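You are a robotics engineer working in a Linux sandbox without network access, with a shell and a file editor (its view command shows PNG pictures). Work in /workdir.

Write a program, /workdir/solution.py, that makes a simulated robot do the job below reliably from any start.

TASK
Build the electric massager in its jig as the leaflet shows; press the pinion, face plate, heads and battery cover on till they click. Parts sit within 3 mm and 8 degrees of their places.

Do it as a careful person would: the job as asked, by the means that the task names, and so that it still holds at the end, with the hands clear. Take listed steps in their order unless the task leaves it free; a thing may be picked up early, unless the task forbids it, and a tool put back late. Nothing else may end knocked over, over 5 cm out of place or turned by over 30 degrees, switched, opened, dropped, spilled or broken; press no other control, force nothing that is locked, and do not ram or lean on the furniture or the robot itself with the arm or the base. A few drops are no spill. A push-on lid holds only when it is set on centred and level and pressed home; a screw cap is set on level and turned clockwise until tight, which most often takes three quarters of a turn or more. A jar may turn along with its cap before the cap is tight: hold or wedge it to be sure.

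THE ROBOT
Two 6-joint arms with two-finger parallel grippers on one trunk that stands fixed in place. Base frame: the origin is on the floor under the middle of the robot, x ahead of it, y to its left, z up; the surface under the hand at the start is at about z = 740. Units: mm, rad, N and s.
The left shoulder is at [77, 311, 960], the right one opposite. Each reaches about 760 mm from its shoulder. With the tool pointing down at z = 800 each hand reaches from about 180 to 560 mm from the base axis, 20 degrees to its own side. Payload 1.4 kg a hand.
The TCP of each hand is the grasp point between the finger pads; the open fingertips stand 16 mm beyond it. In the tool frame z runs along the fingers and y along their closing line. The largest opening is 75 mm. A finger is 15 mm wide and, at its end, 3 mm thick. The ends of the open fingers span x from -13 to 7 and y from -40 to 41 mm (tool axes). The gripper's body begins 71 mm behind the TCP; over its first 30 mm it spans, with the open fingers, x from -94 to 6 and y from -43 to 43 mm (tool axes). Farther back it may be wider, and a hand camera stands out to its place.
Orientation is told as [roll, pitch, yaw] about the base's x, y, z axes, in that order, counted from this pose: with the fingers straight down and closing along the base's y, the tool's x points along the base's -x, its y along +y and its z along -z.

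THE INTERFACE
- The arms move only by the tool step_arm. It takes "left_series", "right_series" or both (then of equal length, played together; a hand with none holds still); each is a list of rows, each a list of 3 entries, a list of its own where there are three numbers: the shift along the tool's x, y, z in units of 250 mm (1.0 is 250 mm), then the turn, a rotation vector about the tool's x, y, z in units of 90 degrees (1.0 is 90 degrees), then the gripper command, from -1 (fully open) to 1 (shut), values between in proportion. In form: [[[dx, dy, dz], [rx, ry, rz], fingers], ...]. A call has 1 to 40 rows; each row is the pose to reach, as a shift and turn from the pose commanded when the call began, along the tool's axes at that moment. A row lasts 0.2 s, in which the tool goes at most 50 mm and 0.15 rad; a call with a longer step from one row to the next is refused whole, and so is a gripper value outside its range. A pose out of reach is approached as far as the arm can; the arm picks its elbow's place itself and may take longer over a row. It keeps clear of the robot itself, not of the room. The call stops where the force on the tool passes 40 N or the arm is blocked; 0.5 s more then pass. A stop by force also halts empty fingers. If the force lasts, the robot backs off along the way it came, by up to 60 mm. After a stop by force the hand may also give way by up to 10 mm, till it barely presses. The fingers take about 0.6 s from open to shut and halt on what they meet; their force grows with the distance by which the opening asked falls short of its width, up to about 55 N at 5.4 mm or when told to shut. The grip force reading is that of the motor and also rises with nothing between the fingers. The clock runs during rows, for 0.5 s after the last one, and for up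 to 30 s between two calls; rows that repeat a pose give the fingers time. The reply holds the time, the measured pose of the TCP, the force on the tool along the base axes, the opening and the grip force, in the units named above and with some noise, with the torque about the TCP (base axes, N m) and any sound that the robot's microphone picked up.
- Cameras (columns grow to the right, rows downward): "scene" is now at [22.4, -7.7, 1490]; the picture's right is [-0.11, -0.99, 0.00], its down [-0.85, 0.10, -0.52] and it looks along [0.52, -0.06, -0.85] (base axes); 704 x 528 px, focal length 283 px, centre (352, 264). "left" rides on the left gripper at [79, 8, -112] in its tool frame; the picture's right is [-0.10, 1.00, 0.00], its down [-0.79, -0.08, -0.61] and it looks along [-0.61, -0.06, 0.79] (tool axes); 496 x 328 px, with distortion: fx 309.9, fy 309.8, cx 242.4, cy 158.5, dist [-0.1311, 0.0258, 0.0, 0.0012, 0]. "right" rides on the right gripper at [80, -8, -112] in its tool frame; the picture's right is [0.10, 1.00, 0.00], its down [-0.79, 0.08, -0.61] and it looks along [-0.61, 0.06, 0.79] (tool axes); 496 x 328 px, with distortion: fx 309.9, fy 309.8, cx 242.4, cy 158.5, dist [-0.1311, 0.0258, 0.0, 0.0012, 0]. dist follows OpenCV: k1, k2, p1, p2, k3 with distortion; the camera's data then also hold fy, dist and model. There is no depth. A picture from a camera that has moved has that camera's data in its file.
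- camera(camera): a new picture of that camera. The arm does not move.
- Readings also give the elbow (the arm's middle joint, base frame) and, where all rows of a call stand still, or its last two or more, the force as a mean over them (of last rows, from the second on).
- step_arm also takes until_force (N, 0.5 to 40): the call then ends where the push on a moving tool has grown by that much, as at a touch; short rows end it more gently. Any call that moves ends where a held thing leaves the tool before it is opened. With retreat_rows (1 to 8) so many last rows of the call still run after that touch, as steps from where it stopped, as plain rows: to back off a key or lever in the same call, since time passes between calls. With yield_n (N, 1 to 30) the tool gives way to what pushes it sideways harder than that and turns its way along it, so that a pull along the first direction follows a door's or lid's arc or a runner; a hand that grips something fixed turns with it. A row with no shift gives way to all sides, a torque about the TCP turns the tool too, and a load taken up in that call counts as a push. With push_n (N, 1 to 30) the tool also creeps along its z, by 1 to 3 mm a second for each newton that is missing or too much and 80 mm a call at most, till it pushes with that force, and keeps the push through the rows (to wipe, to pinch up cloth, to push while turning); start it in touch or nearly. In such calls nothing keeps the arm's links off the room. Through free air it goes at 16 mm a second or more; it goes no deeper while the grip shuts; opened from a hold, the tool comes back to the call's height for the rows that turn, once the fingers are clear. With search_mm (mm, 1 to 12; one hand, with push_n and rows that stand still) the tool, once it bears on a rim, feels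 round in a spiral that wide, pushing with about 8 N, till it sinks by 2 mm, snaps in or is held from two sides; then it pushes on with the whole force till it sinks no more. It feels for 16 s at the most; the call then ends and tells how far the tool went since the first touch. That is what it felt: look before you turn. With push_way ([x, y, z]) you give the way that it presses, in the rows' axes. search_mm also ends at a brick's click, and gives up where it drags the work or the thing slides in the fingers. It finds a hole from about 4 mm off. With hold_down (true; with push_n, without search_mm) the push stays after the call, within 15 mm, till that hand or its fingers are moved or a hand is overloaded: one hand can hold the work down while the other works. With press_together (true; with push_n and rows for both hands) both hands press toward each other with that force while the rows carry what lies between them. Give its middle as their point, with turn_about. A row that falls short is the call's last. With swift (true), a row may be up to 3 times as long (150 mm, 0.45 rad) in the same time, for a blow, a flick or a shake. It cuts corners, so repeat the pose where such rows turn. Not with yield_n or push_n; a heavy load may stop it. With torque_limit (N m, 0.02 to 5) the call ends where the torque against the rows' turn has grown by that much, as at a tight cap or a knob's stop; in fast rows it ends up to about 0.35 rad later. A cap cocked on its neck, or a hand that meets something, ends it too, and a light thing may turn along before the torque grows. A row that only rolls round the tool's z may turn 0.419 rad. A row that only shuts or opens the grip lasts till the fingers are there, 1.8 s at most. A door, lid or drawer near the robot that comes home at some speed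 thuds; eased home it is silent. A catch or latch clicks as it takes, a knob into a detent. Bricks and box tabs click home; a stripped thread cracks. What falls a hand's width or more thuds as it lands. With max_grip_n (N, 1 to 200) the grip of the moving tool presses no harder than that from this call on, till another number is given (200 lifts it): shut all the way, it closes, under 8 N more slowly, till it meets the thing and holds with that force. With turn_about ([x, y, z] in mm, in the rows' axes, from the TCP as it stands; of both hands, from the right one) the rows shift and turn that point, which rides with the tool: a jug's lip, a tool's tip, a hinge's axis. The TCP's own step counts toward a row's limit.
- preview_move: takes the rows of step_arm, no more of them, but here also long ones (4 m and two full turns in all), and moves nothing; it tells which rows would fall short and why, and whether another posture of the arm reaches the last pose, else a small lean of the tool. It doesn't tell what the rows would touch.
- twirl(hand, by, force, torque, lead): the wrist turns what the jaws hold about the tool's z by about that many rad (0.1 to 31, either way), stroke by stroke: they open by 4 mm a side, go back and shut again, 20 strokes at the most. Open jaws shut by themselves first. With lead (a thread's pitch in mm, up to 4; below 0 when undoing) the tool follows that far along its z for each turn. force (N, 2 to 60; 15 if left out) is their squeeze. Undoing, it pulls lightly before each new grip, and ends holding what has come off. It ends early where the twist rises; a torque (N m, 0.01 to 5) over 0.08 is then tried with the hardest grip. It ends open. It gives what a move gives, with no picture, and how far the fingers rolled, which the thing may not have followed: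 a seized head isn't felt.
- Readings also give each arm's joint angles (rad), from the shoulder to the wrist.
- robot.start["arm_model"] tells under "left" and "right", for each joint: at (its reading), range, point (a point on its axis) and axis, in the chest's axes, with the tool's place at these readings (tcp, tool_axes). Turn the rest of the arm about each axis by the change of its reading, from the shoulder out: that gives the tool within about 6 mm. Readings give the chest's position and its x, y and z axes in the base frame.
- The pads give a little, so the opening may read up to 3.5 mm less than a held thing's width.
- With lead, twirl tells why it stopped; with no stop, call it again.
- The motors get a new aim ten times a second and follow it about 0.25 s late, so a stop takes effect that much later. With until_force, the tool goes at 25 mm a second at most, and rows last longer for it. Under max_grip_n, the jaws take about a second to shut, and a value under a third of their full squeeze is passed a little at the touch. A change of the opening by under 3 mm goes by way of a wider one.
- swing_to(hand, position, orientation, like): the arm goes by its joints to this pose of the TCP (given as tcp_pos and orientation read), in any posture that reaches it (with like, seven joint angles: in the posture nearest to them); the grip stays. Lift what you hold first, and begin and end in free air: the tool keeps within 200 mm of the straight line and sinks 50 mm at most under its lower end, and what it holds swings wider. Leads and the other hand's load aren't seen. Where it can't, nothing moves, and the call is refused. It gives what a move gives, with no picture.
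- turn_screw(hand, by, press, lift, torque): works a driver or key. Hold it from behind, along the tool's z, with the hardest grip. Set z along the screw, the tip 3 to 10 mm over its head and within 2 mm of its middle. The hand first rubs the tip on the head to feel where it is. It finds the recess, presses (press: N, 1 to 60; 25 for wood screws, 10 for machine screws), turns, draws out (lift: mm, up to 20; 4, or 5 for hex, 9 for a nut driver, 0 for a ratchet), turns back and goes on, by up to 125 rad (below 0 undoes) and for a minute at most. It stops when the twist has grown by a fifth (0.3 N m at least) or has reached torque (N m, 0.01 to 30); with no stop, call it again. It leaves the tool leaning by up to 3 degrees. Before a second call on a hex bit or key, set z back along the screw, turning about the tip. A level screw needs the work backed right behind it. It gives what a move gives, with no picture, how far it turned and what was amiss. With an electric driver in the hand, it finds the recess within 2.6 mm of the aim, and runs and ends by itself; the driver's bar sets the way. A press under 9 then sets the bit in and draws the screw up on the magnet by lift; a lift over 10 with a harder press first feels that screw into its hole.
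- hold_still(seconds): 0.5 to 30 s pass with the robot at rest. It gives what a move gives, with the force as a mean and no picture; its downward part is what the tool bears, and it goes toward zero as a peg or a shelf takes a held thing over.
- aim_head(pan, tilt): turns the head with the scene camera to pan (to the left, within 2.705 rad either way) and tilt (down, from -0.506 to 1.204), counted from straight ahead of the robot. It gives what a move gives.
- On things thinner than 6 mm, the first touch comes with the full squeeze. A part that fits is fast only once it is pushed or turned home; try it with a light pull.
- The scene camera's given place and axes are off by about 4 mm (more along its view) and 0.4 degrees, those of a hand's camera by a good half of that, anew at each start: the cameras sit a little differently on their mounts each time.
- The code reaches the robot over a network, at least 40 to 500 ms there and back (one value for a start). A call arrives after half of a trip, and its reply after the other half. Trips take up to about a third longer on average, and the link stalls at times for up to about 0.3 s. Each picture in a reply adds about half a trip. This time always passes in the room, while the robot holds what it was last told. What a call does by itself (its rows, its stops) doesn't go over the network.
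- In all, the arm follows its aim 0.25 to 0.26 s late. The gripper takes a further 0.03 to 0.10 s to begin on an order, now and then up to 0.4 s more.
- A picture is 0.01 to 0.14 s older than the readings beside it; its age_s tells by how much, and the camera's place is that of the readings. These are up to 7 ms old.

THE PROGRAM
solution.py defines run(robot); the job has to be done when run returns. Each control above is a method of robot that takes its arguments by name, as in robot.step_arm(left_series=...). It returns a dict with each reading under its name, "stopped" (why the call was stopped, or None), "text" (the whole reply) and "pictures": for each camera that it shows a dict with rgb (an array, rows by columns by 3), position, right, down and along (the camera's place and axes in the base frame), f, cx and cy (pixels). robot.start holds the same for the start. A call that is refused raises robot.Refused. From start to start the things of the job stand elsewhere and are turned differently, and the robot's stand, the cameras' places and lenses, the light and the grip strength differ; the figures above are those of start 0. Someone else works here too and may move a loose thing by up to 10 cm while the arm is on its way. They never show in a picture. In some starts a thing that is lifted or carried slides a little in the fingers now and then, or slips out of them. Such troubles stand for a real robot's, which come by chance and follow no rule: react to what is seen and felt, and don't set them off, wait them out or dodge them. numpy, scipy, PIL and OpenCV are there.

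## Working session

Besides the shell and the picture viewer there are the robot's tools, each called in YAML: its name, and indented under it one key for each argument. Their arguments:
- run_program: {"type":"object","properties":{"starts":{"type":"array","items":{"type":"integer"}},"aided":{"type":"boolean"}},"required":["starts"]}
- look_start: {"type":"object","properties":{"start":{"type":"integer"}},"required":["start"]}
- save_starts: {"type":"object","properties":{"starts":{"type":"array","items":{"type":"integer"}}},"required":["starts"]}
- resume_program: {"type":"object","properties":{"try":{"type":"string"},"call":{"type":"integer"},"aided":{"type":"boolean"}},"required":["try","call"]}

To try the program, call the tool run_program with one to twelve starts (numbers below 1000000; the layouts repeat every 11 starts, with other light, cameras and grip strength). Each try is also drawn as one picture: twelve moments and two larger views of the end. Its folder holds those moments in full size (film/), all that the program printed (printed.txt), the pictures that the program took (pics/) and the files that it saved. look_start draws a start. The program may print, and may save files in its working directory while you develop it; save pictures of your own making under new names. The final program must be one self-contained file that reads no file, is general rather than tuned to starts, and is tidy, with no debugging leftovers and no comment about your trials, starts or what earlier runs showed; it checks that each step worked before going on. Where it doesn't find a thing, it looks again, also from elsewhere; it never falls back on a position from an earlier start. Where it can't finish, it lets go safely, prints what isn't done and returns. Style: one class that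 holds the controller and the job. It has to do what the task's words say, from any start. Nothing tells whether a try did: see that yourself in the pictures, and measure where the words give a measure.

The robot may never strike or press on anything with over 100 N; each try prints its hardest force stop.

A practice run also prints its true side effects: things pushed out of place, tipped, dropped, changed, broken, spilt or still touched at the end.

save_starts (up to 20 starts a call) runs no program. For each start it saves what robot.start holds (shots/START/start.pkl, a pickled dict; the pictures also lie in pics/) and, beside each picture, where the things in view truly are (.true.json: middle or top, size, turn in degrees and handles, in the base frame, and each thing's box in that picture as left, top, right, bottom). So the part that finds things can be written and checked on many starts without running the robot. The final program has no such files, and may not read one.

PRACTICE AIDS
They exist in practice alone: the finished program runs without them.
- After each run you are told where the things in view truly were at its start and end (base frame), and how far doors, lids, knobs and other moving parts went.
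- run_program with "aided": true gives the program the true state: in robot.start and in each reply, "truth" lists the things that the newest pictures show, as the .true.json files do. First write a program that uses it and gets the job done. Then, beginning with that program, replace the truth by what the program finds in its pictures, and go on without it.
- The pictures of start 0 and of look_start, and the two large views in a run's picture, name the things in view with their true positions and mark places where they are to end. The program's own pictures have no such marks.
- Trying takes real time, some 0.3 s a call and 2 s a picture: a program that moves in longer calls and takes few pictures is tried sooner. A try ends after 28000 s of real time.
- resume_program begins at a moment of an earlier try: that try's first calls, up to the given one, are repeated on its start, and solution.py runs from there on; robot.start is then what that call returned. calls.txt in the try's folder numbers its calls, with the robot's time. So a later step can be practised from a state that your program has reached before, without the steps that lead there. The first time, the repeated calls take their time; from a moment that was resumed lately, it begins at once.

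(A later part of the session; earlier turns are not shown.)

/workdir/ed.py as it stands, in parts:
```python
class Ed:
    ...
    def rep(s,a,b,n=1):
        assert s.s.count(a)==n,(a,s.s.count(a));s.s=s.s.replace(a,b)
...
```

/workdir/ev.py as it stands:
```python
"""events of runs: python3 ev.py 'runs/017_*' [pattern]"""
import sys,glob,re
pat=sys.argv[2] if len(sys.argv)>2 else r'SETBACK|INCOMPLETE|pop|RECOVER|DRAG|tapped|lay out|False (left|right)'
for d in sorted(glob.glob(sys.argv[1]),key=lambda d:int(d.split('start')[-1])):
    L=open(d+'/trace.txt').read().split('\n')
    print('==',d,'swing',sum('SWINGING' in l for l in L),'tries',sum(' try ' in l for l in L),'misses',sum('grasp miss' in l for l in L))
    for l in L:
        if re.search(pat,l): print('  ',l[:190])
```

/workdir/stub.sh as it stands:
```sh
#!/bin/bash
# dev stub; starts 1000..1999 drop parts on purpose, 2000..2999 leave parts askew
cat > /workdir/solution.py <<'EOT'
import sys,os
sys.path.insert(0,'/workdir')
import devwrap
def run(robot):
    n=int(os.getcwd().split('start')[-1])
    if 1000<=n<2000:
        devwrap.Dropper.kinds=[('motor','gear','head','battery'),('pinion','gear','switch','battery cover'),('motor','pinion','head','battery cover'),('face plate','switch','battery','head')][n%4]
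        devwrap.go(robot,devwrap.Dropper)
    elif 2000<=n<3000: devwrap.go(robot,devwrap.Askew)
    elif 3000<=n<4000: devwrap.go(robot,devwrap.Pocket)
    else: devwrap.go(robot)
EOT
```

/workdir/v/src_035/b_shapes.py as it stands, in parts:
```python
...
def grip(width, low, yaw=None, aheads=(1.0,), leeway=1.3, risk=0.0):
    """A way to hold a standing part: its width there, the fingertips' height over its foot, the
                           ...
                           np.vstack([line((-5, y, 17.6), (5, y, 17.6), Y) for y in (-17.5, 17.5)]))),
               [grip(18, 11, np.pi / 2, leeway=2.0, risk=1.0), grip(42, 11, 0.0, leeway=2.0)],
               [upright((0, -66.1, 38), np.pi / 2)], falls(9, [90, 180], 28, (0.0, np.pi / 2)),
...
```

```bash
cd /workdir && sed -n 420,780p src/e_job.py
```

```text
                and shown_share(self.with_things(view, thing), thing.part.shape, thing.frame) >= 0.8)

    def add_thing(self, part, frame, match):
        self.things.append(Record(part=part, frame=frame, match=match, seated=False, relays=0, doubts=0, reseats=0, turned=False))

    def look_for_dropped(self, view, part):
        """Adds the part to the list of things if the view shows it, lying in any way, where none is known.
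        It has to be the plainer the farther it is from where it was lost, and the more often it was guessed there."""
        seen, eye = self.with_things(view), view.frame[:3, 3]
        spots = odd_spots(seen, part, table_grid(np.maximum(eye[:2] - 330, [200, -900]), eye[:2] + 330, CELL))
        spots = [spot for spot in spots if np.linalg.norm(spot - eye) < 380 and self.is_vacant(spot)]
        best, margin = None, 0.0
        for spot in spots[:6]:
            found = dropped_at(seen, part, spot, lambda frame: is_tipped(frame) and part.name not in self.dropped)
            least = (0.44 + 0.0004 * np.linalg.norm((spot - self.last_seen)[:2])
                     + 0.08 * sum(apart(guess, found.frame) < 25 for guess in self.guesses))
            self.trace("odd", spot[:2], found.match, least, np.degrees(tilt_of(found.frame)), when=found.match > 0.2)
            if found.match - least > margin and shown_share(seen, part.shape, found.frame) > 0.6:
                best, margin = found, found.match - least
        if best:
            self.trace("FALLEN", part.name, best.frame[:3, 3], best.frame[:3, 2], views=[seen], found=best, form=part.shape)
            self.guesses.append(best.frame)
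            if is_tipped(best.frame):
                self.dropped.add(part.name)
            self.add_thing(part, onto_table(view, part, best.frame), 1.0)

    def is_vacant(self, spot):
        points = np.array([[*spot[:2], TABLE + 5], [*spot[:2], TABLE + 30]])
        return all(clearance(carry(inverse(frame), points), solids).min() >= 5 for frame, solids in self.bodies())

    def search(self, satisfied, near, spread, lost=None):
        """Looks over the table, round that place first, till it is satisfied. Tells whether it is.
        A part of the lost kind may have fallen over."""
        if satisfied():
            return True
        grid = table_grid((220, -800), (800, 801), 25.0).reshape(-1, 3) + 10 * Z
        chance = np.exp(-np.linalg.norm((grid - near)[:, :2], axis=1) / spread) + 0.01
        chance *= np.min([np.linalg.norm((grid - arm.base)[:, :2], axis=1) for arm in self.arms], 0) < 740
        options = [option for arm in self.arms for option in self.lookouts(arm, grid)]
        for _ in range(30):
            best = max(options, key=lambda option: chance @ option.shown * (1.0 if option.arm.parked else 1.4))
            options = [option for option in options if option is not best]
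            chance *= 1 - best.shown
            try:
                self.go(best.arm, best.tool, FULL_GAP)
            except Setback:
                continue
            view = self.look(best.arm)
            self.take_stock(view, view.frame[:3, 3], 450)
            if lost and not satisfied():
                self.look_for_dropped(view, lost)
            if satisfied():
                return True
        return False

    def lookouts(self, arm, grid):
        """Tool frames from which to look over the table, with how well each shows the grid's points."""
        tools = np.array([pose([*(arm.base + turn(Z * heading) @ X * out)[:2], TABLE + height], leaning(heading + swing, lean))
                          for heading in np.arange(-1.2, 1.3, 0.2) for out in (230, 310, 390, 470)
                          for height, lean in ((150, 0.0), (190, 0.25)) for swing in (-0.6, 0, 0.6)])
        tools = tools[(ease_of(arm, tools) > 0.4) & (tools[:, 0, 3] < self.jig[0, 3] + 20)
                      & (np.sign(arm.base[1]) * tools[:, 1, 3] > -120)]
        others = [(self.jig, [cylinder(47, 0, 70)], 0.0)] + [(*body, 0.0) for body in self.leaflet]
        for tool in tools:
            view = self.imagined_view(arm, tool, FULL_GAP, others)
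            distance = np.linalg.norm(grid - view.frame[:3, 3], axis=1)
            shown = distance < 470
            shown[shown] = in_picture(view, project(view, grid[shown]), 22) & unblocked(view, grid[shown])
            yield Record(arm=arm, tool=tool, shown=shown * np.clip((520 - distance) / 170, 0, 0.85))

    # ------------------------------------------------------------ calibrating

    def find_jig(self):
        """Finds the jig and the leaflet with the head's camera. Tells whether the jig was found."""
        for pan in (None, 0.0, 0.6, -0.6):
            if pan is not None:
                self.note_reply(self.robot.aim_head(pan=pan, tilt=1.0))
            view = make_view(self.robot.camera(camera="scene")["pictures"]["scene"])
            self.jig = self.jig_from_scene = jig_in_scene(view)
            if self.jig is not None:
                self.leaflet = leaflet_in_scene(view, self.jig)
                self.last_seen = self.jig[:3, 3]
                self.on_table.append(self.jig[:2, 3])
                return True
        return False

    def viewpoints(self, arm):
        """Tool frames from which the camera has the jig just below the fingertips."""
        target = carry(self.jig, [0, -20, 40])
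        heading = np.arctan2(*(target - arm.base)[1::-1])
        tools = []
        for distance, lean, swing, roll in itertools.product((250, 300, 350, 400), np.radians([5, 15, 25, 35]),
                                                             (-0.7, -0.35, 0, 0.35, 0.7), (-0.3, 0, 0.3)):
            axes = turn(Z * (heading + swing)) @ turn(X * roll) @ leaning(0, lean)
            tools.append(pose(target - axes @ carry(arm.mount, unit(np.array([0, -0.28, 1])) * distance), axes))
        tools = np.array(tools)
        return tools[(ease_of(arm, tools) > 0.7) & (tools[:, 2, 3] > TABLE + 135) & (tools[:, 0, 3] < target[0])]

    def calibrate(self, arm):
        """Looks at the jig from several postures to learn the arm's errors and its camera's mount.
        Tells whether it has seen enough."""
        options = self.viewpoints(arm)
        if len(options) < 3:
            return False
        angles = angles_to_read(arm, options)
        choice = np.argmin(np.abs(angles[:, 4:]).sum(1) + np.abs(options[:, 2, 3] - TABLE - 185) / 50)
        views, tried = [], []
        while len(views) < 6 and len(tried) < 12:
            tried.append(choice)
            with contextlib.suppress(Setback):
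                self.go(arm, options[choice], (FULL_GAP, 25.0, 50.0)[len(views) % 3])
            view = self.look(arm)
            found = self.sight_jig(view, *((50, 8.0) if len(views) < 2 else (25, 3.0)))
            if found:
                views.append(view)
                self.sightings.append(Record(arm=arm, angles=view.angles, information=found.information,
                                             in_camera=inverse(view.frame) @ found.frame))
                self.solve_errors()
            spread = np.linalg.norm((angles[:, None] - angles[tried]) * [2, 1.5, 1, 1, 1.5, 1], axis=-1)
            choice = np.argmax(spread.min(1))
        if len(views) < 3:
            return False
        arm.mount = inverse(fit_fingers(views, arm.mount)) @ arm.mount
        self.solve_errors()
        for view in views:
            self.place_view(view, true_tool(arm, view.angles))
            self.take_stock(view, self.jig[:3, 3], 220)
        self.trace("calibrated", len(tried), arm.errors[:9] * 57.3, arm.errors[9:12], difference(arm.mount, arm.given_mount), self.jig[:3, 3], np.degrees(yaw_of(self.jig)))
        return True

    def solve_errors(self):
        """Fits both arms' errors and the jig's place to all sightings of the jig."""
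        floor = np.linalg.inv(trust_of(0.7, 0.7, 0.7, 0.15, 0.15, 0.15))
        level = np.eye(6)[:, [0, 1, 5]]
        left, right = self.arms
        for _ in range(3):
            trust = block_diag(error_trust(left), error_trust(right), level.T @ trust_of(6, 6, 6, 1, 1, 1) @ level)
            pull = trust @ np.r_[-left.errors, -right.errors, level.T @ difference(self.jig_from_scene, self.jig)]
            for sighting in self.sightings:
                arm = sighting.arm
                seen = true_tool(arm, sighting.angles) @ arm.mount @ sighting.in_camera
                rates = np.zeros((6, 45))
                first = 21 * (arm is right)
                rates[:, first:first + 21], rates[:, 42:] = error_rates(arm, sighting.angles, seen[:3, 3]), -level
                miss = difference(self.jig, seen)
                weight = np.linalg.inv(floor + np.linalg.inv(sighting.information + 1e-6 * np.eye(6)))
                if len(self.sightings) > 4 and sighting is not self.sightings[-1]:
                    weight = weight / (1 + miss @ weight @ miss / 60)
                trust, pull = trust + rates.T @ weight @ rates, pull + rates.T @ weight @ miss
            step = np.linalg.solve(trust, pull)
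            left.errors, right.errors = left.errors + step[:21], right.errors + step[21:42]
            self.jig = nudged(self.jig, level @ step[42:])

    # ------------------------------------------------------------ planning

    def room(self, points, but=None):
        """How far the points are from the table and all that stands on it, up to 30 mm."""
        least = min(30.0, points[:, 2].min() - TABLE + 3)
        for frame, solids in self.bodies(but, bulk=True):
            local = carry(inverse(frame), points)
            local = local[clearance(local, [bounds_of(solids)]) < least]
            if len(local):
                least = min(least, clearance(local, solids).min())
        return least

    def hand_room(self, arm, tool, gap, but):
        """The room round the hand at this frame and on its way down to it."""
        fingers, body = carry(tool, finger_points(gap)), carry(tool, body_points(arm.mount))
        fingers = np.vstack([fingers, fingers[::3] + 8 * Z, fingers[1::3] + 25 * Z])
        return min(self.room(fingers, but), self.room(body, but) / 2)

    def jig_shown(self, arm, tool, gap, thing, seat):
        """How many samples of the jig's edges the camera sees while the tool holds the thing just over its seat."""
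        above = pose(Z * (thing.part.clear + 3))
        seen, whole, _ = self.jig_in(self.imagined_view(arm, above @ tool, gap, [(above @ seat, thing.part.shape.solids, 2.0)]))
        return visible_edges(seen, whole, self.jig)[1].sum()

    def recalled(self, measure, arm, tool, gap, thing, *more):
        """What the measure gives for the hand at this frame, worked out once for each plan."""
        key = (measure.__name__, arm.side, gap, id(thing), *tool[:3].round(2).ravel())
        if key not in self.measured:
            self.measured[key] = measure(arm, tool, gap, thing, *more)
        return self.measured[key]

    def reach_ease(self, arm, tools):
        """How well the arm gets to these frames from above."""
        return np.minimum(ease_of(arm, tools), 3 * ease_of(arm, raised(tools, HOVER_HEIGHT)) + 0.5)

    def appeal(self, arm, tools, weight):
        """How good it is for the arm to take or leave a part at these frames of the tool."""
        lean, ease = np.pi - tilt_of(tools), self.reach_ease(arm, tools)
        result = weight * np.sqrt(ease.clip(0)) - 0.3 * np.abs(lean - 0.4) - 4 * np.maximum(lean - 0.55, 0) ** 2
        for tool in self.tried:
            result -= 0.3 * (np.linalg.norm((tools - tool)[..., :3, :] * [100, 100, 100, 0.5], axis=(-2, -1)) < 40)
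        return np.where((ease > 0) & (lean < 0.98), result, -np.inf)

    def best_transfer(self, thing, source, goals, holds, seated=False):
        """The best way to take a thing with one of the holds from the source to one of the goals, or None."""
        grasps = np.vstack([hold.frames for hold in holds])
        owners = [hold for hold in holds for _ in hold.frames]
        costs = np.concatenate([hold.costs + seated * hold.risk for hold in holds])
        tilts = tilt_of(goals)[:, None]
        costs = costs + (tilts - tilts.min()) / (np.ptp(tilts) + 0.01) - (not seated)
        hopes = np.array([self.appeal(arm, source @ grasps, 1) + self.appeal(arm, goals[:, None] @ grasps, 1 + seated) - costs
                          for arm in self.arms])
        best = None
        for index in np.argsort(-hopes, axis=None)[:np.isfinite(hopes).sum()]:
            which, end, number = np.unravel_index(index, hopes.shape)
            arm, hold, grasp, merit = self.arms[which], owners[number], grasps[number], hopes[which, end, number]
            if best and best.merit >= merit - 0.02:
                break
            at_goal = self.recalled(self.hand_room, arm, raised(goals[end] @ grasp, 1), hold.width + RELEASE_PLAYS[-1], thing)
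            at_source = at_goal > 0.5 and self.recalled(self.hand_room, arm, source @ grasp, hold.width + PICK_PLAY, thing)
            merit -= 0.3 * (max(0, 4 - at_goal) + max(0, 3 - at_source))
            if at_source > 0 and seated:
                shown = self.recalled(self.jig_shown, arm, goals[end] @ grasp, hold.width, thing, goals[end])
                merit -= max(0, 155 - shown) / 40
            if at_source > 0 and (best is None or merit > best.merit):
                best = Record(arm=arm, thing=thing, seated=seated, hold=hold, grasp=grasp,
                              source=source, goal=goals[end], merit=merit)
                self.trace(vars(best).update(lean=np.pi - tilt_of(np.array([source, goals[end]]) @ grasp), room=(at_source, at_goal), shown=seated and self.jig_shown(arm, goals[end] @ grasp, hold.width, thing, goals[end])), when=False)
        return best

    def best_move(self, thing, source, goal, seated=False):
        """The best way to take a thing from the source to the goal, or to a frame as good as that; or None."""
        part = thing.part
        if is_tipped(source):
            return self.best_transfer(thing, source, goal[None], [waist_grip(part, spin) for _, spin in stances(part, source)])
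        source = upright(source[:3, 3], yaw_of(source) if part.symmetry else 0.0)
        goal = upright(goal[:3, 3], yaw_of(goal) if part.symmetry else 0.0)
        return self.best_transfer(thing, source, spun(goal, np.arange(0, 6.2, part.symmetry or YAWS[1])), part.grips, seated)

    def best_turn(self, thing, source):
        """The best way to stand a fallen thing up, or to lay it on its side if it is upside down; or None."""
        part, plans = thing.part, []
        place, side = carry(source, Z * part.fallen.waist), part.fallen.tilts[0]
        for tilt, spin in stances(part, source):
            tilts = np.linspace(0, part.fallen.rights_itself, 6) if tilt < side + 0.5 else side + np.radians([0, 6, 12])
            goals = np.array([resting(part, place, heading, tilt, spin) for heading in YAWS[::2] for tilt in tilts])
            plans.append(self.best_transfer(thing, source, goals, [waist_grip(part, spin)]))
        return max(filter(None, plans), key=lambda plan: plan.merit, default=None)

    def best_step(self, thing, source, seat):
        return self.best_turn(thing, source) if is_tipped(source) else self.best_move(thing, source, seat, True)

    def free_spots(self, thing):
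        """Places amid where things have lain, with room to set this one down, and that room."""
        outline = ConvexHull(self.on_table + [self.jig[:2, 3] + [-150, side] for side in (-150, 150)]).equations
        spots = table_grid((250, -700), (650, 700), 20.0).reshape(-1, 3)
        spots = spots[(spots[:, :2] @ outline[:, :2].T + outline[:, 2]).max(1) < 0]
        gaps = [clearance(carry(inverse(frame), spots + 4 * Z), solids) for frame, solids in self.bodies(thing, True)]
        free = np.min(gaps, 0) - thing.part.radius
        return spots[free > 12], free[free > 12]

    def best_relay(self, thing, seat):
        """The best way to set a thing down where it can be gripped well for its seat, or None."""
        spots, free = self.free_spots(thing)
        bases = [self.nearest_arm(frame).base for frame in (thing.frame, seat)]
        stretch = sum(np.abs(np.linalg.norm((spots - base)[:, :2], axis=1) - 440) for base in bases)
        cost = stretch - 4 * np.minimum(free, 70) + np.maximum(0, 200 - np.linalg.norm(spots - self.jig[:3, 3], axis=1))
        yaws = YAWS[::3] if is_tipped(thing.frame) else YAWS[:18:2] if thing.part.symmetry == np.pi else (0.0,)
        best = None
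            if not np.isfinite(cost).any() or (best and (best.merit > GOOD_MERIT or tried > 3)):
                break
            spot = spots[np.argmin(cost)]
            cost[np.linalg.norm(spots - spot, axis=1) < 70] = np.inf
            for yaw in yaws:
                middle = settled(thing.part, upright(spot, yaw) @ pose(-thing.frame[:3, 3]) @ thing.frame)
                first = self.best_move(thing, thing.frame, middle)
                second = first and self.best_step(thing, middle, seat)
                if second:
                    first.merit = second.merit + 0.1 * (first.merit - 3)
                    best = first if not best or first.merit > best.merit else best
        return best

    def best_plan(self, part, seat):
        """How to get one of the loose parts of this kind to the seat, or nearer to it; or None."""
        self.measured = {}
        for thing in self.loose(part):
            if not is_on_table(thing):
                return self.best_relay(thing, seat)
        plans = [self.best_step(thing, thing.frame, seat) for thing in self.loose(part)]
        best = max(filter(None, plans), key=lambda plan: plan.merit, default=None)
        if best and (best.merit > GOOD_MERIT or best.thing.relays > 1):
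            return best
        for thing in self.loose(part):
            relay = self.best_relay(thing, seat)
            if relay and (not best or relay.merit > best.merit + 0.35):
                return relay
        return best

    def clearing_plan(self, thing):
        """How to move the nearest neighbour of a thing that can't be gripped out of the way; or None."""
        others = [other for other in self.things if other is not thing and not other.seated]
        others.sort(key=lambda other: apart(other.frame, thing.frame) + 60 * other.relays)
        for other in others[:2]:
            plan = self.best_relay(other, self.jig @ other.part.seats[0])
            if plan:
                return plan
        return None

    def best_touch(self, thing, points):
        """An arm, and the tool's axes with which its shut fingertips get to all the points; or None."""
        swings, leans = np.radians(np.arange(-40, 41, 10)), np.radians(np.arange(20, 61, 5))
        ways, options = list(itertools.product(swings, leans, (0, -0.5, 0.5, -1, 1))), []
        for arm in self.arms:
            heading = np.arctan2(*(points[0] - arm.base)[1::-1])
            axes = [leaning(heading + swing, lean) @ turn(Z * roll) for swing, lean, roll in ways]
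            ease = np.min([self.reach_ease(arm, np.array([touching(point, own) for own in axes])) for point in points], 0)
            options += [(np.sqrt(value) - 0.5 * lean - 0.2 * abs(roll) - 0.2 * abs(swing), arm, own)
                        for value, own, (swing, lean, roll) in zip(ease, axes, ways) if value > 0]
        for _, arm, axes in sorted(options, key=lambda option: -option[0]):
            if all(self.hand_room(arm, touching(point, axes), 0.0, thing) > 2 for point in points):
                return arm, axes
        return None

    # ------------------------------------------------------------ picking

    def grasp_at(self, plan):
        """The tool's frame for the planned grasp on the thing as it now stands."""
        frame, middle = turned_like(plan.thing.frame, plan.source, plan.thing.part.symmetry), Z * plan.hold.low
        moved = upright(carry(frame, middle), yaw_of(frame @ inverse(plan.source))) @ pose(-carry(plan.source, middle))
        return moved @ plan.source @ plan.grasp

    def pick(self, plan):
        arm, hold, thing, part = plan.arm, plan.hold, plan.thing, plan.thing.part
        self.trace("PLAN", part.name, plan.seated, arm.side, hold.width, np.degrees(plan.lean), plan.shown, plan.room, plan.merit, plan.source[:2, 3], plan.goal[:2, 3], np.degrees(tilt_of(np.array([plan.source, plan.goal]))))
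        hover = max(TABLE + HOVER_HEIGHT, carry(thing.frame, part.outline)[:, 2].max() + 9)
        self.go(arm, raised(self.grasp_at(plan), hover - self.underside(arm, self.grasp_at(plan))), hold.width + PICK_PLAY)
        view = self.look(arm)
        self.keep_in_sight(thing, view, 14 if is_on_table(thing) else 5)
        self.take_stock(view, thing.frame[:3, 3], 110, thing)
        if apart(thing.frame, plan.source) > 20 or turn_between(thing.frame, plan.source, part.symmetry) > 0.4:
            thing.doubts += 1
            if thing.doubts > 2:
                self.forget(thing)
            raise Setback(f"the {part.name} doesn't lie as it was thought to")
        if self.hand_room(arm, self.grasp_at(plan), hold.width + PICK_PLAY, thing) < -2:
            raise Setback(f"there is no room to grip the {part.name}")
        for allowance in (1.0, 1.3, 1.6, 1.9, 2.2):
            if ease_of(arm, self.grasp_at(plan)) < -0.08:
                raise Setback(f"the {part.name} is out of reach for this grasp")
            self.descend(arm, self.grasp_at(plan))
            view = self.look(arm)
            self.keep_in_sight(thing, view, 5)
            miss = difference(self.grasp_at(plan), view.tool)
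            across = miss[:3] @ view.tool[:3, 1]
            self.trace("grasp miss", miss)
            along = np.linalg.norm(miss[:2] - across * view.tool[:2, 1])
            error = max(abs(across) / 2, abs(miss[2]) / hold.leeway, along / (1.4 * hold.leeway))
            if error < allowance or (allowance > 1 and np.linalg.norm(miss[:3]) > 9):
                break
        if np.linalg.norm(miss[:3]) > 6:
            raise Setback(f"the hand doesn't get to the {part.name}")
        self.set_gap(arm, 0.0)
        self.trace("gripped", arm.gap, self.reply[arm.side + "_grasp_force"])
        misfit = abs(arm.gap + PAD_GIVE - hold.width)
        if part is COVER and 1.1 < misfit < 3 and not thing.turned:
            thing.frame, thing.turned = thing.frame @ upright(0 * Z, np.pi / 2), True
            raise Setback("the cover lies the other way round")
```

```bash
cd /workdir && sed -n 780,1110p src/e_job.py
```

```text
            raise Setback("the cover lies the other way round")
        if misfit > 2.5 + 2 * is_tipped(thing.frame):
            raise Setback(f"the {part.name} isn't gripped well")
        thing.in_tool = thing.as_gripped = squared_up(inverse(view.tool) @ thing.frame, hold)
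        thing.width, thing.refuge = arm.gap, self.grasp_at(plan) if is_on_table(thing) else plan.goal @ plan.grasp
        arm.held = thing

    def set_down(self, arm, goal):
        """Stands the held thing on the table, with the tool about at the goal."""
        thing = arm.held
        self.travel(arm, raised(goal, HOVER_HEIGHT))
        self.descend(arm, raised(goal, TABLE + 4 - self.underside(arm, goal)))
        for _ in range(5):
            before = self.tool(arm)[2, 3]
            self.sink(arm, 5)
            if before - self.tool(arm)[2, 3] < 2 and self.underside(arm, self.tool(arm)) < TABLE + 4:
                break
        thing.frame = settled(thing.part, self.tool(arm) @ thing.in_tool)
        self.trace("set down", (self.tool(arm) @ thing.in_tool)[:3, 3], self.underside(arm, self.tool(arm)), self.reply[arm.side + "_contact_force"])
        self.let_go(arm, thing.width + PICK_PLAY)
        self.keep_in_sight(thing, self.look(arm), 10)

    def draw_in(self, plate):
        """Draws the face plate nearer, with the shut fingertips hooked in one of its holes."""
        centre = plate.frame[:3, 3]
        inward = unit((self.nearest_arm(plate.frame).base - centre) * [1, 1, 0])
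        outline = np.vstack([ring(PLATE.radius, z)[:, :3] for z in (4, 20)]) + centre
        pulls = [(length * np.cos(angle) - 10 * abs(angle), turn(Z * angle) @ inward * length)
                 for angle in np.radians(np.arange(-50, 51, 10)) for length in range(30, 101, 10)
                 if all(self.room(outline + turn(Z * angle) @ inward * way, plate) > 5 for way in range(10, length + 1, 10))]

        def hook():
            return max(carry(plate.frame, np.c_[PINS, [4] * 4]), key=lambda hole: hole @ pull) - 3 * inward

        for _, pull in sorted(pulls, key=lambda option: -option[0])[::4]:
            touch = self.best_touch(plate, [hook() + share * pull for share in (0, 0.5, 1)])
            if touch:
                break
        else:
            raise Setback("the face plate is out of reach")
        arm, axes = touch
        self.trace("DRAG", arm.side, pull, np.degrees(np.arccos(-axes[2, 2])), ease_of(arm, touching(hook(), axes)))
        self.go(arm, raised(touching(hook(), axes), HOVER_HEIGHT), 0.0)
        self.keep_in_sight(plate, self.look(arm), 14)
        for _ in range(3):
            self.descend(arm, raised(touching(hook(), axes), 9))
            view = self.look(arm)
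            self.keep_in_sight(plate, view, 5)
            self.trace("hook miss", difference(view.tool, raised(touching(hook(), axes), 9)))
            if np.linalg.norm((carry(view.tool, FINGER_APEX) - hook())[:2]) < 2.5:
                break
        path = [hook() + pull * share for share in np.r_[0, 0, 0, np.linspace(0, 1, 25)]]
        self.play(arm, angles_to_read(arm, np.array([touching(point, axes) for point in path])), force=5.0)
        self.trace("dragged", carry(self.tool(arm), FINGER_APEX) - path[-1], self.reply[arm.side + "_contact_force"])
        self.let_go(arm, 0.0)
        self.forget(plate)
        self.last_seen = centre + pull

    # ------------------------------------------------------------ placing

    def measure_held(self, arm, least_match):
        """Where the held thing is against the housing, and the direction in which the camera sees it."""
        thing, view = arm.held, self.look_at_housing(arm)
        part, seen = thing.part, self.with_things(view, thing)
        prior = view.tool @ thing.as_gripped
        starts = spun(view.tool @ thing.in_tool, tooth_turns(part.shape))
        first = locate(part.shape, seen, starts, 10, held_trust(view.tool, part, 3.0))
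        prior = prior @ upright(0 * Z, 0 if part.symmetry == np.pi else yaw_of(inverse(prior) @ first.frame))
        found = fit(part.shape, [seen], first.frame, prior, held_trust(view.tool, part, 1.0), FINE)
        self.trace("held", first.match, found.match, difference(first.frame, found.frame), difference(found.frame, prior), views=[seen], found=found, form=part.shape)
        if first.match > 1.15 * found.match:
            found = first
            thing.as_gripped = inverse(view.tool) @ found.frame
        if found.match < least_match:
            raise Setback(f"the {part.name} isn't seen in the fingers")
        thing.in_tool = inverse(view.tool) @ found.frame
        return found.frame, unit(carry(found.frame, Z * part.height / 2) - view.frame[:3, 3])

    def insert(self, plan, seat):
        """Brings the held part to its seat. It is lowered again and again, each time by what the
        last landing has taught, till it goes in."""
        arm, thing, part = plan.arm, plan.thing, plan.thing.part
        seat = turned_like(seat, plan.goal @ plan.grasp @ thing.in_tool, part.symmetry)
        above = part.clear + 3
        self.travel(arm, raised(seat, above + 10) @ inverse(thing.in_tool))
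        outward = unit((seat[:3, 3] - arm.base) * [1, 1, 0])
        bias, probe, height_errors, swept = -0.7 * outward, np.zeros(3), [], None
        hovers, tries, latched = 0, 0, self.latched
        while True:
            frame, sight_line = self.measure_held(arm, 0.3 if tries < 2 else 0.37)
            if swept is not None and abs(frame[2, 3] - seat[2, 3] - part.entry) < 3.5:
                height_errors.append(seat[2, 3] + part.entry - frame[2, 3])
            frame = pose(depth_correction(height_errors, sight_line)) @ frame
            seat = turned_like(seat, frame, part.symmetry)
            offset = frame @ inverse(self.tool(arm) @ thing.in_tool)
            miss = (frame[:3, 3] - seat[:3, 3]) * [1, 1, 0]
            self.trace("align", difference(frame, seat), depth_correction(height_errors, sight_line))
            if swept is not None:
                bias = np.clip(bias - 0.6 * (miss - 1.25 * swept - probe), -4, 4)
                self.relax(arm)
            elif hovers == 0 or (hovers < 4 and np.linalg.norm(miss) > 2):
                hovers += 1
                self.descend(arm, inverse(offset) @ raised(seat, above) @ inverse(thing.in_tool))
                continue
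            if part.press_at and self.latched > latched:
                break
            if tries == len(PROBES):
                raise Setback(f"the {part.name} won't go in")
            ahead = unit(sight_line * [1, 1, 0])
            probe = np.array(PROBES[tries]) @ [ahead, np.cross(Z, ahead)]
            goal = inverse(offset) @ pose(bias + probe) @ raised(seat, above) @ inverse(thing.in_tool)
            self.trace("try", bias, probe)
            most_force = 14 + 4 * (tries // 2)
            swept = self.lower(arm, goal, lambda: (offset @ self.tool(arm) @ thing.in_tool - seat)[:3, 3], most_force)
            tries += 1
            if swept is None:
                break
        thing.frame, thing.seated = seat, True

    def lower(self, arm, goal, off_seat, most_force):
        """Lowers the held part from the goal on to its seat and presses it home. Gives None if it
        has gone in, else how far it slid sideways on what it met."""
        if not arm.aim_known:
            self.travel(arm, raised(goal, RUN_UP))
        part, latched = arm.held.part, self.latched
        self.play(arm, self.descent(arm, goal, part.clear + 3 - max(part.entry - 7, -1)))
        landed = off_seat()
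        self.trace("lowered", landed, self.reply[arm.side + "_contact_force"])
        if part.inside < landed[2] < part.entry + 3.5:
            self.sink(arm, 4)
            self.trace("urged", off_seat(), self.reply[arm.side + "_contact_force"])
        swept = (off_seat() - landed) * [1, 1, 0]
        if 1 < off_seat()[2] < part.inside + 0.5 and self.latched == latched:
            self.sink(arm, off_seat()[2] + 2)
            self.trace("home", off_seat(), self.reply[arm.side + "_contact_force"])
        if is_in_pocket(part) and 1 < off_seat()[2] < part.inside + 1:
            self.jiggle(arm)
            self.trace("jiggled", off_seat(), self.reply[arm.side + "_contact_force"])
        below, most, pressed = *part.press, 0
        for force in range(min(6, most), min(most, most_force) + 1, 4):
            if off_seat()[2] < below:
                self.press(arm, pressed := force)
                self.trace("pressed", off_seat(), self.reply[arm.side + "_contact_force"], force)
            if self.latched > latched:
                break
        if not part.press_at:
            return None if off_seat()[2] < 2.0 and np.linalg.norm(off_seat()[:2]) < 4 else swept
        if pressed > 6 and self.latched == latched:
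            self.press(arm, 3)
            self.trace("eased", off_seat(), self.reply[arm.side + "_contact_force"])
        return None if self.latched > latched else swept

    def jiggle(self, arm):
        """Slides the held part to and fro along the pads under a light push, so that a side left on a rim drops in."""
        tool = self.tool(arm)
        shifts = 2.5 * np.sin(np.linspace(0, 2 * np.pi, 13))[:, None] * np.cross(tool[:3, 1], Z)
        self.play(arm, angles_to_read(arm, np.array([pose(shift) @ tool for shift in shifts])), force=3.0)

    def release(self, arm):
        """Lets go of a seated part, opening as wide as its neighbours allow."""
        thing = arm.held
        tool, width = thing.frame @ inverse(thing.in_tool), thing.width + PAD_GIVE
        roomy = (play for play in RELEASE_PLAYS if self.hand_room(arm, tool, round(width + play, 1), thing) > 2)
        play = next(roomy, RELEASE_PLAYS[-1])
        self.trace("release", play)
        self.let_go(arm, width + play)

    def inspect(self, arm, thing):
        """Checks that a part that has no click to show for it rests flat on its seat."""
        seen, form = self.with_things(self.look_at_housing(arm), thing), thing.part.shape
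        trust = trust_of(2, 2, 3, 2, 2, 5)
        fits = [locate(form, seen, spun(thing.frame, tooth_turns(form)), 14, trust)]
        if is_in_pocket(thing.part):
            fits += [locate(form, seen, [frame], 14, trust) for frame in perched(thing.part, thing.frame)]
        found = max(fits, key=lambda found: found.match + 0.03 * (found is fits[0]))
        self.trace("rests at", difference(found.frame, thing.frame), found.match, views=[seen], found=found, form=form)
        off = (found.frame - thing.frame)[:3, 3]
        askew = max(off[2] / 1.8, np.linalg.norm(off[:2]) / 2.6, tilt_of(found.frame) / 0.043)
        if found.match < 0.25 and shown_share(seen, form, thing.frame) > 0.3:
            thing.seated = False
            self.forget(thing)
        elif found.match > 0.4 and askew > 1 + 0.3 * thing.reseats and self.best_move(thing, found.frame, thing.frame):
            thing.frame, thing.seated, thing.reseats = found.frame, False, thing.reseats + 1

    def press_again(self, thing):
        """Presses a seated part with the shut fingertips till it clicks."""
        spots = [carry(thing.frame, np.array(thing.part.press_at) * [1, side, 1]) for side in (1, -1)]
        spot = min(spots, key=lambda spot: spot[0])
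        touch = self.best_touch(thing, [spot])
        if touch is None:
            return
        arm, axes = touch
        goal, latched = touching(spot, axes), self.latched
        self.go(arm, raised(goal, 30), 0.0)
        for height in (8, 2):
            offset = self.look_at_housing(arm).tool @ inverse(self.tool(arm))
            self.descend(arm, inverse(offset) @ raised(goal, height))
        self.sink(arm, 5)
        for force in (3, 6, 9, 12, 15):
            clicked = self.latched > latched
            self.press(arm, force)
            self.trace("tapped", thing.part.name, difference(offset @ self.tool(arm), goal)[:3], self.reply[arm.side + "_contact_force"], force)
            if clicked or np.linalg.norm((offset @ self.tool(arm) - goal)[:3, 3]) > 7:
                break
        self.let_go(arm, 0.0)

    def secure(self, last):
        """Presses the snap-fitted parts again, the likeliest first, while one isn't known to hold."""
        fitted = self.seated(PINION, PLATE, HEAD, COVER)
        suspects = [thing for thing in fitted if thing.part is not PINION or not self.seated(PLATE)]
        suspects.sort(key=lambda thing: (thing is not last, thing.part is not PLATE))
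        for thing in suspects + suspects[:2]:
            if self.latched >= len(fitted):
                break
            try:
                self.press_again(thing)
            except Setback as setback:
                self.trace("SETBACK", setback)
                self.recover()
        holds = self.latched >= len(fitted)
        self.latched = len(fitted)
        return holds

    # ------------------------------------------------------------ the steps

    def recover(self):
        """Gets both hands empty and clear after a setback."""
        for arm in self.arms:
            self.trace("RECOVER", arm, when=arm.held is not None)
            for _ in range(2):
                if arm.held and not arm.held.seated and arm.gap > arm.held.width - 5:
                    with contextlib.suppress(Setback):
                        self.relax(arm)
                        self.set_down(arm, arm.held.refuge)
            if arm.held and not arm.held.seated:
                arm.held.frame = self.tool(arm) @ arm.held.in_tool
                self.dropped.add(arm.held.part.name)
                self.forget(arm.held)
            arm.held = None
            if not arm.parked:
                with contextlib.suppress(Setback):
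                    self.let_go(arm, min(FULL_GAP, arm.gap + 6) if arm.asked_gap == 0 else arm.asked_gap)

    def lay_out(self):
        """Moves parts that the finished head would put out of reach."""
        for thing in [thing for part in (HEAD, SWITCH, BATTERY, COVER) for thing in self.loose(part)]:
            real, spot = self.things, [*(self.jig[:2, 3] - [130, 0]), TABLE + 100]
            self.things = real + [Record(part=HEAD, frame=self.jig @ seat, seated=True) for seat in HEAD.seats]
            self.measured = {}
            shut_in = apart(thing.frame, self.jig) < 200 and not any(
                self.best_move(thing, thing.frame, upright(spot, yaw)) for yaw in (0, 0.8, 1.6, 2.4))
            self.things, self.measured = real, {}
            plan = shut_in and self.best_relay(thing, self.jig @ thing.part.seats[0])
            self.trace("lay out", thing.part.name, bool(plan), when=shut_in)
            if plan:
                try:
                    self.carry_out(plan)
                except Setback as setback:
                    self.trace("SETBACK", setback)
                    self.recover()

    def carry_out(self, plan, seat=None):
        """Takes a thing to its seat or to another place on the table, and notes how far it got."""
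        self.tried.append(plan.source @ plan.grasp)
        self.pick(plan)
        self.tried[-1] = plan.goal @ plan.grasp
        if plan.seated:
            self.insert(plan, seat)
            self.release(plan.arm)
            if not plan.thing.part.press_at:
                self.inspect(plan.arm, plan.thing)
        else:
            plan.thing.relays += 1
            self.set_down(plan.arm, plan.goal @ plan.grasp)

    def install(self, part, seat):
        """Gets a part of this kind on to the seat, with another grasp after each setback. Gives the part, or None."""
        self.tried = []
        for _ in range(24):
            try:
                if not self.search(lambda: self.loose(part), self.last_seen, 90, part):
                    return None
                plan = self.best_plan(part, seat)
                if plan:
                    self.carry_out(plan, seat)
                else:
                    self.make_way(self.loose(part)[0])
            except Setback as setback:
                self.trace("SETBACK", setback)
                self.recover()
            if self.on_seat(part, seat):
                break
        return self.on_seat(part, seat)

    def make_way(self, thing):
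        """Tries to make a thing that can't be gripped easier to get at."""
        if thing.part is PLATE and np.linalg.norm((thing.frame[:3, 3] - self.nearest_arm(thing.frame).base)[:2]) > 600:
            return self.draw_in(thing)
        plan = self.clearing_plan(thing)
        return self.carry_out(plan) if plan else self.forget(thing)

    def prepare(self):
        """Finds the jig, learns the arms' errors and finds the parts. Tells whether the work can begin."""
        for arm in self.arms:
            with contextlib.suppress(Setback):
                self.park(arm)
        if not self.find_jig() or not all(self.calibrate(arm) for arm in self.arms):
            return False
        self.search(lambda: all(len(self.loose(part)) >= len(part.seats) for part in LEAFLET_ORDER), self.jig[:3, 3], 400)
        self.trace("found", len(self.things), len(self.leaflet))
        self.lay_out()
        return True

    def assemble(self):
        """Goes through the leaflet's steps. Gives what is amiss in the end."""
        faults = []
        for step in self.steps_left():
            thing = self.install(*step)
            if not thing:
                break
            if not self.secure(thing):
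                faults.append(f"a click is missing after the {thing.part.name}")
        return faults + [f"a {part.name} isn't fitted" for part, _ in self.steps_left()]

    def build(self):
        faults = self.assemble() if self.prepare() else ["the jig can't be seen well enough, so nothing is fitted"]
        for arm in self.arms:
            with contextlib.suppress(Setback):
                self.park(arm)
        print("Not done: " + "; ".join(faults) + "." if faults else "The massager is built.")
```

```bash
cd /workdir && python3 - <<'E'
from ed import Ed
with Ed('b_shapes.py') as e:
    e.rep("[grip(18, 11, np.pi / 2, leeway=2.0, risk=1.0), grip(42, 11, 0.0, leeway=2.0)]",
          "[grip(18, 12.5, np.pi / 2, (-12.0,), leeway=2.0, risk=1.0), grip(42, 11, 0.0, leeway=2.0)]")
E
cat tplan.py | head -50; python3 ev.py 'runs/035_*' 'PLAN.*battery |release' | head -80
```

```text
from devwrap import *
LF=pickle.load(open('v/leaflets.pkl','rb'))
def setup(s):
    b=MassagerBuilder(Record(start=pickle.load(open(f'shots/{s}/start.pkl','rb'))))
    b.jig=pose([T.JIG[s][0],T.JIG[s][1]+28,740]);b.leaflet=LF[[k for k in LF if k%11==s][0]]
    b.things=[Record(part=KIND[t['name']],frame=upright([*t['centre'][:2],740],np.radians(t['yaw'])),seated=False,relays=0,doubts=0) for t in T.things(s) if t['name'] in KIND]
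    b.on_table=[b.jig[:2,3]]+[t.frame[:2,3] for t in b.things]
    return b
def desc(p):
    if p is None: return 'NONE'
    g=p.goal@p.grasp
    return f"{p.thing.part.name[-5:]}{'' if p.seated else '>'+str(p.goal[:2,3].astype(int))} {p.arm.side[0]} w{p.hold.width} L{np.degrees(p.lean[0]):.0f} y{np.degrees(np.arctan2(-g[0,1],g[1,1])):.0f} r{p.room[0]:.0f}/{p.room[1]:.0f} s{int(p.shown)} m{p.merit:.1f}"
if __name__=='__main__':
  for s in map(int,sys.argv[1:]):
    b=setup(s);t0=time.time();out=[]
    def sd(p): out.append(desc(p));p.thing.frame=p.goal;p.thing.relays+=1
    b.carry_out=sd;b.lay_out();out.append('|')
    for part in LEAFLET_ORDER:
        for seat in part.seats:
            for k in range(3):
                if not b.loose(part): break
                p=b.best_plan(part,b.jig@seat)
                if not p: out.append(part.name+' NONE');t=b.loose(part)[0];t.frame=b.jig@seat;t.seated=True;break
                if p.seated: out.append(desc(p));p.thing.frame=b.jig@seat;p.thing.seated=True;break
                sd(p)
    print('==',s,'; '.join(out),round(time.time()-t0,1))
== runs/035_start102 swing 8 tries 14 misses 23
    63 t169 release 2.3 
    81 t206 release 8.0 
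    96 t238 release 8.0 
   112 t269 release 8.0 
   130 t305 release 8.0 
   146 t336 release 8.0 
   175 t406 release 4.5 
   203 t476 release 2.3 
   222 t525 release 4.5 
   241 t571 release 8.0 
   261 t613 release 8.0 
   297 t699 release 2.3 
   301 t704 PLAN battery True right 42 [50.0 50.0] 244 [9.5 6.5] 1.1 [446.6 195.5] [590.1 -50.0] [0.00 0.00] 
   314 t733 release 8.0 
   319 t738 PLAN battery cover True right 54 [30.0 30.0] 359 [15.0 1.0] 1.8 [472.2 -313.3] [590.2 -61.0] [0.00 0.00] 
   333 t772 release 2.3 
== runs/035_start107 swing 2 tries 16 misses 20
    65 t189 release 2.3 
    86 t228 release 8.0 
   101 t262 release 8.0 
   118 t294 release 8.0 
   134 t326 release 8.0 
   154 t364 release 8.0 
   173 t405 release 8.0 
   191 t446 release 8.0 
   208 t487 release 2.3 
   227 t525 release 8.0 
   244 t558 release 8.0 
   267 t608 release 2.3 
   271 t612 PLAN battery False left 18 [30.0 30.0] False [13.4 14.4] 2.4 [614.9 329.7] [370.0 20.0] [0.00 0.00] 
   286 t646 PLAN battery True right 42 [40.0 40.0] 269 [12.0 6.6] 2.4 [369.3 21.3] [540.6 0.65] [0.00 0.00] 
   300 t682 release 8.0 
   304 t687 PLAN battery cover True right 56 [40.0 40.0] 158 [15.0 8.7] 2.5 [382.9 -142.7] [540.8 -10.4] [0.00 0.00] 
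   324 t730 release 8.0 
== runs/035_start108 swing 2 tries 15 misses 19
    65 t184 release 2.3 
    87 t222 release 8.0 
   103 t257 release 8.0 
   119 t288 release 8.0 
   135 t319 release 8.0 
   153 t355 release 8.0 
   170 t390 release 8.0 
   189 t436 release 8.0 
   207 t474 release 8.0 
   223 t511 release 8.0 
   240 t548 release 4.5 
   259 t590 release 2.3 
   263 t595 PLAN battery False left 18 [25.0 25.0] False [15.0 7.8] 2.5 [284.0 116.8] [350.0 -40.0] [0.00 0.00] 
   278 t629 PLAN battery True right 42 [40.0 40.0] 268 [15.0 6.6] 2.5 [351.2 -40.7] [489.9 50.1] [0.00 0.00] 
   295 t673 release 8.0 
   299 t678 PLAN battery cover True right 56 [40.0 40.0] 159 [15.0 8.7] 2.4 [565.7 -297.6] [489.9 39.0] [0.00 0.00] 
   315 t719 release 8.0 
== runs/035_start109 swing 0 tries 16 misses 23
    57 t166 release 2.3 
    81 t211 release 8.0 
    98 t243 release 8.0 
   115 t275 release 8.0 
   133 t312 release 8.0 
   149 t345 release 8.0 
   167 t379 release 8.0 
   185 t417 release 8.0 
   203 t455 release 2.3 
   221 t491 release 8.0 
   241 t534 release 8.0 
   260 t579 release 2.3 
   293 t652 release 2.3 
   297 t656 PLAN battery False left 42 [25.0 25.0] False [5.1 14.4] 2.0 [579.3 143.2] [490.0 400.0] [0.00 0.00] 
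   309 t682 PLAN battery True left 42 [15.0 15.0] 120 [14.7 6.4] 1.7 [492.8 400.7] [489.8 50.2] [0.00 0.00] 
   322 t711 release 8.0 
   326 t716 PLAN battery cover True right 56 [35.0 35.0] 159 [15.0 8.7] 2.8 [471.4 -220.8] [489.8 39.2] [0.00 0.00] 
   341 t754 release 8.0 
== runs/035_start110 swing 8 tries 17 misses 22
    65 t174 release 2.3 
    87 t215 release 8.0 
   109 t258 release 8.0 
   125 t291 release 8.0 
   145 t329 release 8.0 
   163 t367 release 8.0 
   180 t404 release 8.0 Exception ignored on flushing sys.stdout:
BrokenPipeError: [Errno 32] Broken pipe
```

```bash
cd /workdir && python3 - <<'E'
from ed import Ed
with Ed('b_shapes.py') as e:
    e.rep("grip(18, 12.5, np.pi / 2, (-12.0,), leeway=2.0, risk=1.0)",
          "grip(18, 12.5, np.pi / 2, (1.0, -12.0), 2.0, risk=1.0)")
E
sed -i 's/seated=False,relays=0,doubts=0)/seated=False,relays=0,doubts=0,match=1.0)/' tplan.py
python3 ev.py 'runs/0[23]*' 'PLAN battery True.* 18 ' 2>/dev/null | grep -B1 PLAN | head -40
python3 tplan.py 2 | tr ';' '\n' | tail -5
```

```text
== runs/020_start46 swing 5 tries 15 misses 25
   326 t667 PLAN battery True left 18 [44.0 44.0] 383 [15.0 2.0] 0.79 [388.9 1.1] [593.7 48.0] [0.00 0.00] 
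--
== runs/023_start57 swing 5 tries 14 misses 28
   338 t747 PLAN battery True left 18 [35.0 35.0] 381 [15.0 2.0] 0.80 [387.8 -0.44] [594.4 45.8] [0.00 0.00] 
 head l w26 L25 y-20 r5/5 s571 m2.9
 head r w26 L47 y40 r3/5 s438 m2.1
 ttery>[390   0] r w18 L25 y45 r15/15 s0 m1.7
 ttery l w18 L35 y-0 r15/5 s429 m1.7
 cover r w54 L44 y-0 r15/2 s410 m1.5 15.1
```

```bash
cd /workdir && ls runs | grep -E "start(35|46|57|68|79|90|101|112)$"; for r in runs/032_start68 runs/032_start79 runs/033_start90 runs/034_start101 runs/035_start112; do python3 ev.py $r 'PLAN battery|pop' ; done
```

```text
017_start35
020_start46
023_start57
024_start68
025_start68
026_start68
027_start68
028_start68
029_start68
030_start68
031_start68
032_start68
032_start79
033_start90
034_start101
035_start112
== runs/032_start68 swing 12 tries 15 misses 36
   315 t782 PLAN battery False right 18 [25.0 25.0] False [13.8 14.4] 1.1 [504.0 -51.4] [390.0 -0.00] [0.00 0.00] 
   329 t821 PLAN battery True left 18 [35.0 35.0] 366 [15.0 2.0] 0.83 [390.0 -0.05] [587.2 51.2] [0.00 0.00] 
   347 t869 PLAN battery cover True right 54 [40.0 40.0] 384 [15.0 1.4] 1.6 [492.7 -286.8] [587.3 40.1] [0.00 0.00] 
   362 t909 PLAN battery cover False right 54 [42.0 40.0] False [14.0 11.2] 2.4 [426.3 -258.7] [427.4 -268.0] [90.0 8.0] 
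   367 t934 PLAN battery cover False right 54 [41.4 40.0] False [15.0 11.2] 2.4 [430.0 -279.1] [426.5 -268.9] [89.4 8.0] 
   380 t966 PLAN battery cover False right 54 [37.8 40.0] False [15.0 11.8] 2.3 [435.5 -282.0] [431.9 -274.9] [93.5 16.0] 
   387 t988 PLAN battery cover False right 56 [23.7 40.0] False [15.0 15.0] 2.2 [425.2 -265.1] [426.9 -279.4] [87.7 24.0] 
   394 t1011 PLAN battery cover False right 54 [22.0 36.0] False [15.0 15.0] 2.1 [428.0 -281.9] [424.5 -277.2] [90.0 32.0] 
   399 t1035 PLAN battery cover False right 54 [40.1 40.0] False [15.0 11.2] 2.1 [423.9 -259.6] [424.9 -269.7] [88.1 8.0] 
   409 t1062 PLAN battery cover False right 56 [20.4 26.0] False [15.0 15.0] 2.4 [424.3 -258.2] [390.0 -0.04] [95.6 90.0] 
   432 t1121 PLAN battery cover False right 56 [41.0 40.0] False [15.0 11.1] 2.4 [388.1 0.60] [379.6 7.7] [89.0 8.0] 
   439 t1150 PLAN battery cover False left 54 [41.9 40.0] False [15.0 10.0] 2.4 [387.7 0.35] [381.2 9.1] [89.9 8.0] 
   447 t1180 PLAN battery cover False right 56 [22.0 36.0] False [15.0 15.0] 2.1 [386.4 0.58] [374.2 10.1] [90.0 32.0] 
   462 t1235 PLAN battery cover True left 54 [35.0 35.0] 359 [15.0 1.2] 1.5 [368.7 9.5] [587.3 40.1] [0.00 0.00] 
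== runs/032_start79 swing 0 tries 14 misses 29
   322 t722 PLAN battery False right 18 [25.0 25.0] False [13.4 14.4] 1.1 [510.7 -57.1] [390.0 0.00] [0.00 0.00] 
   335 t756 PLAN battery True left 18 [35.0 35.0] 388 [15.0 2.0] 0.80 [388.0 -1.9] [592.2 47.1] [0.00 0.00] 
   350 t793 HEARD pop 
   362 t813 PLAN battery cover True right 54 [40.0 40.0] 377 [15.0 1.4] 1.6 [497.3 -293.8] [592.3 36.0] [0.00 0.00] 
== runs/033_start90 swing 5 tries 14 misses 27
   321 t735 PLAN battery False right 18 [25.0 25.0] False [13.4 14.4] 1.1 [505.7 -52.0] [390.0 -0.00] [0.00 0.00] 
   334 t770 PLAN battery True left 18 [35.0 35.0] 378 [15.0 2.0] 0.81 [388.9 -0.38] [587.7 50.1] [0.00 0.00] 
   350 t811 HEARD pop 
   362 t833 PLAN battery cover True right 54 [40.0 40.0] 389 [15.0 1.4] 1.7 [494.3 -291.1] [587.8 39.0] [0.00 0.00] 
== runs/034_start101 swing 4 tries 14 misses 27
   317 t732 PLAN battery False right 18 [25.0 25.0] False [13.9 14.4] 1.1 [506.4 -54.3] [390.0 -0.00] [0.00 0.00] 
   332 t770 PLAN battery True left 18 [35.0 35.0] 380 [15.0 2.0] 0.81 [390.4 0.51] [590.6 47.2] [0.00 0.00] 
   346 t807 HEARD pop 
   358 t829 PLAN battery cover True right 54 [40.0 40.0] 391 [15.0 1.4] 1.6 [496.8 -294.8] [590.7 36.1] [0.00 0.00] 
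== runs/035_start112 swing 2 tries 14 misses 28
   325 t696 PLAN battery False right 18 [25.0 25.0] False [13.2 14.4] 1.1 [505.3 -55.9] [390.0 -0.01] [0.00 0.00] 
   338 t728 PLAN battery True left 18 [35.0 35.0] 318 [15.0 2.0] 0.84 [389.1 -0.33] [589.2 45.2] [0.00 0.00] 
   355 t767 HEARD pop 
   368 t788 PLAN battery cover True right 54 [40.0 40.0] 398 [15.0 1.4] 1.6 [495.9 -295.9] [589.2 34.2] [0.00 0.00] 
```

```bash
cd /workdir && ./stub.sh && rm -rf v/src_036 && cp -r src v/src_036 && cat solution.py | head -30
```

```text
import sys,os
sys.path.insert(0,'/workdir')
import devwrap
def run(robot):
    n=int(os.getcwd().split('start')[-1])
    if 1000<=n<2000:
        devwrap.Dropper.kinds=[('motor','gear','head','battery'),('pinion','gear','switch','battery cover'),('motor','pinion','head','battery cover'),('face plate','switch','battery','head')][n%4]
        devwrap.go(robot,devwrap.Dropper)
    elif 2000<=n<3000: devwrap.go(robot,devwrap.Askew)
    elif 3000<=n<4000: devwrap.go(robot,devwrap.Pocket)
    else: devwrap.go(robot)
```

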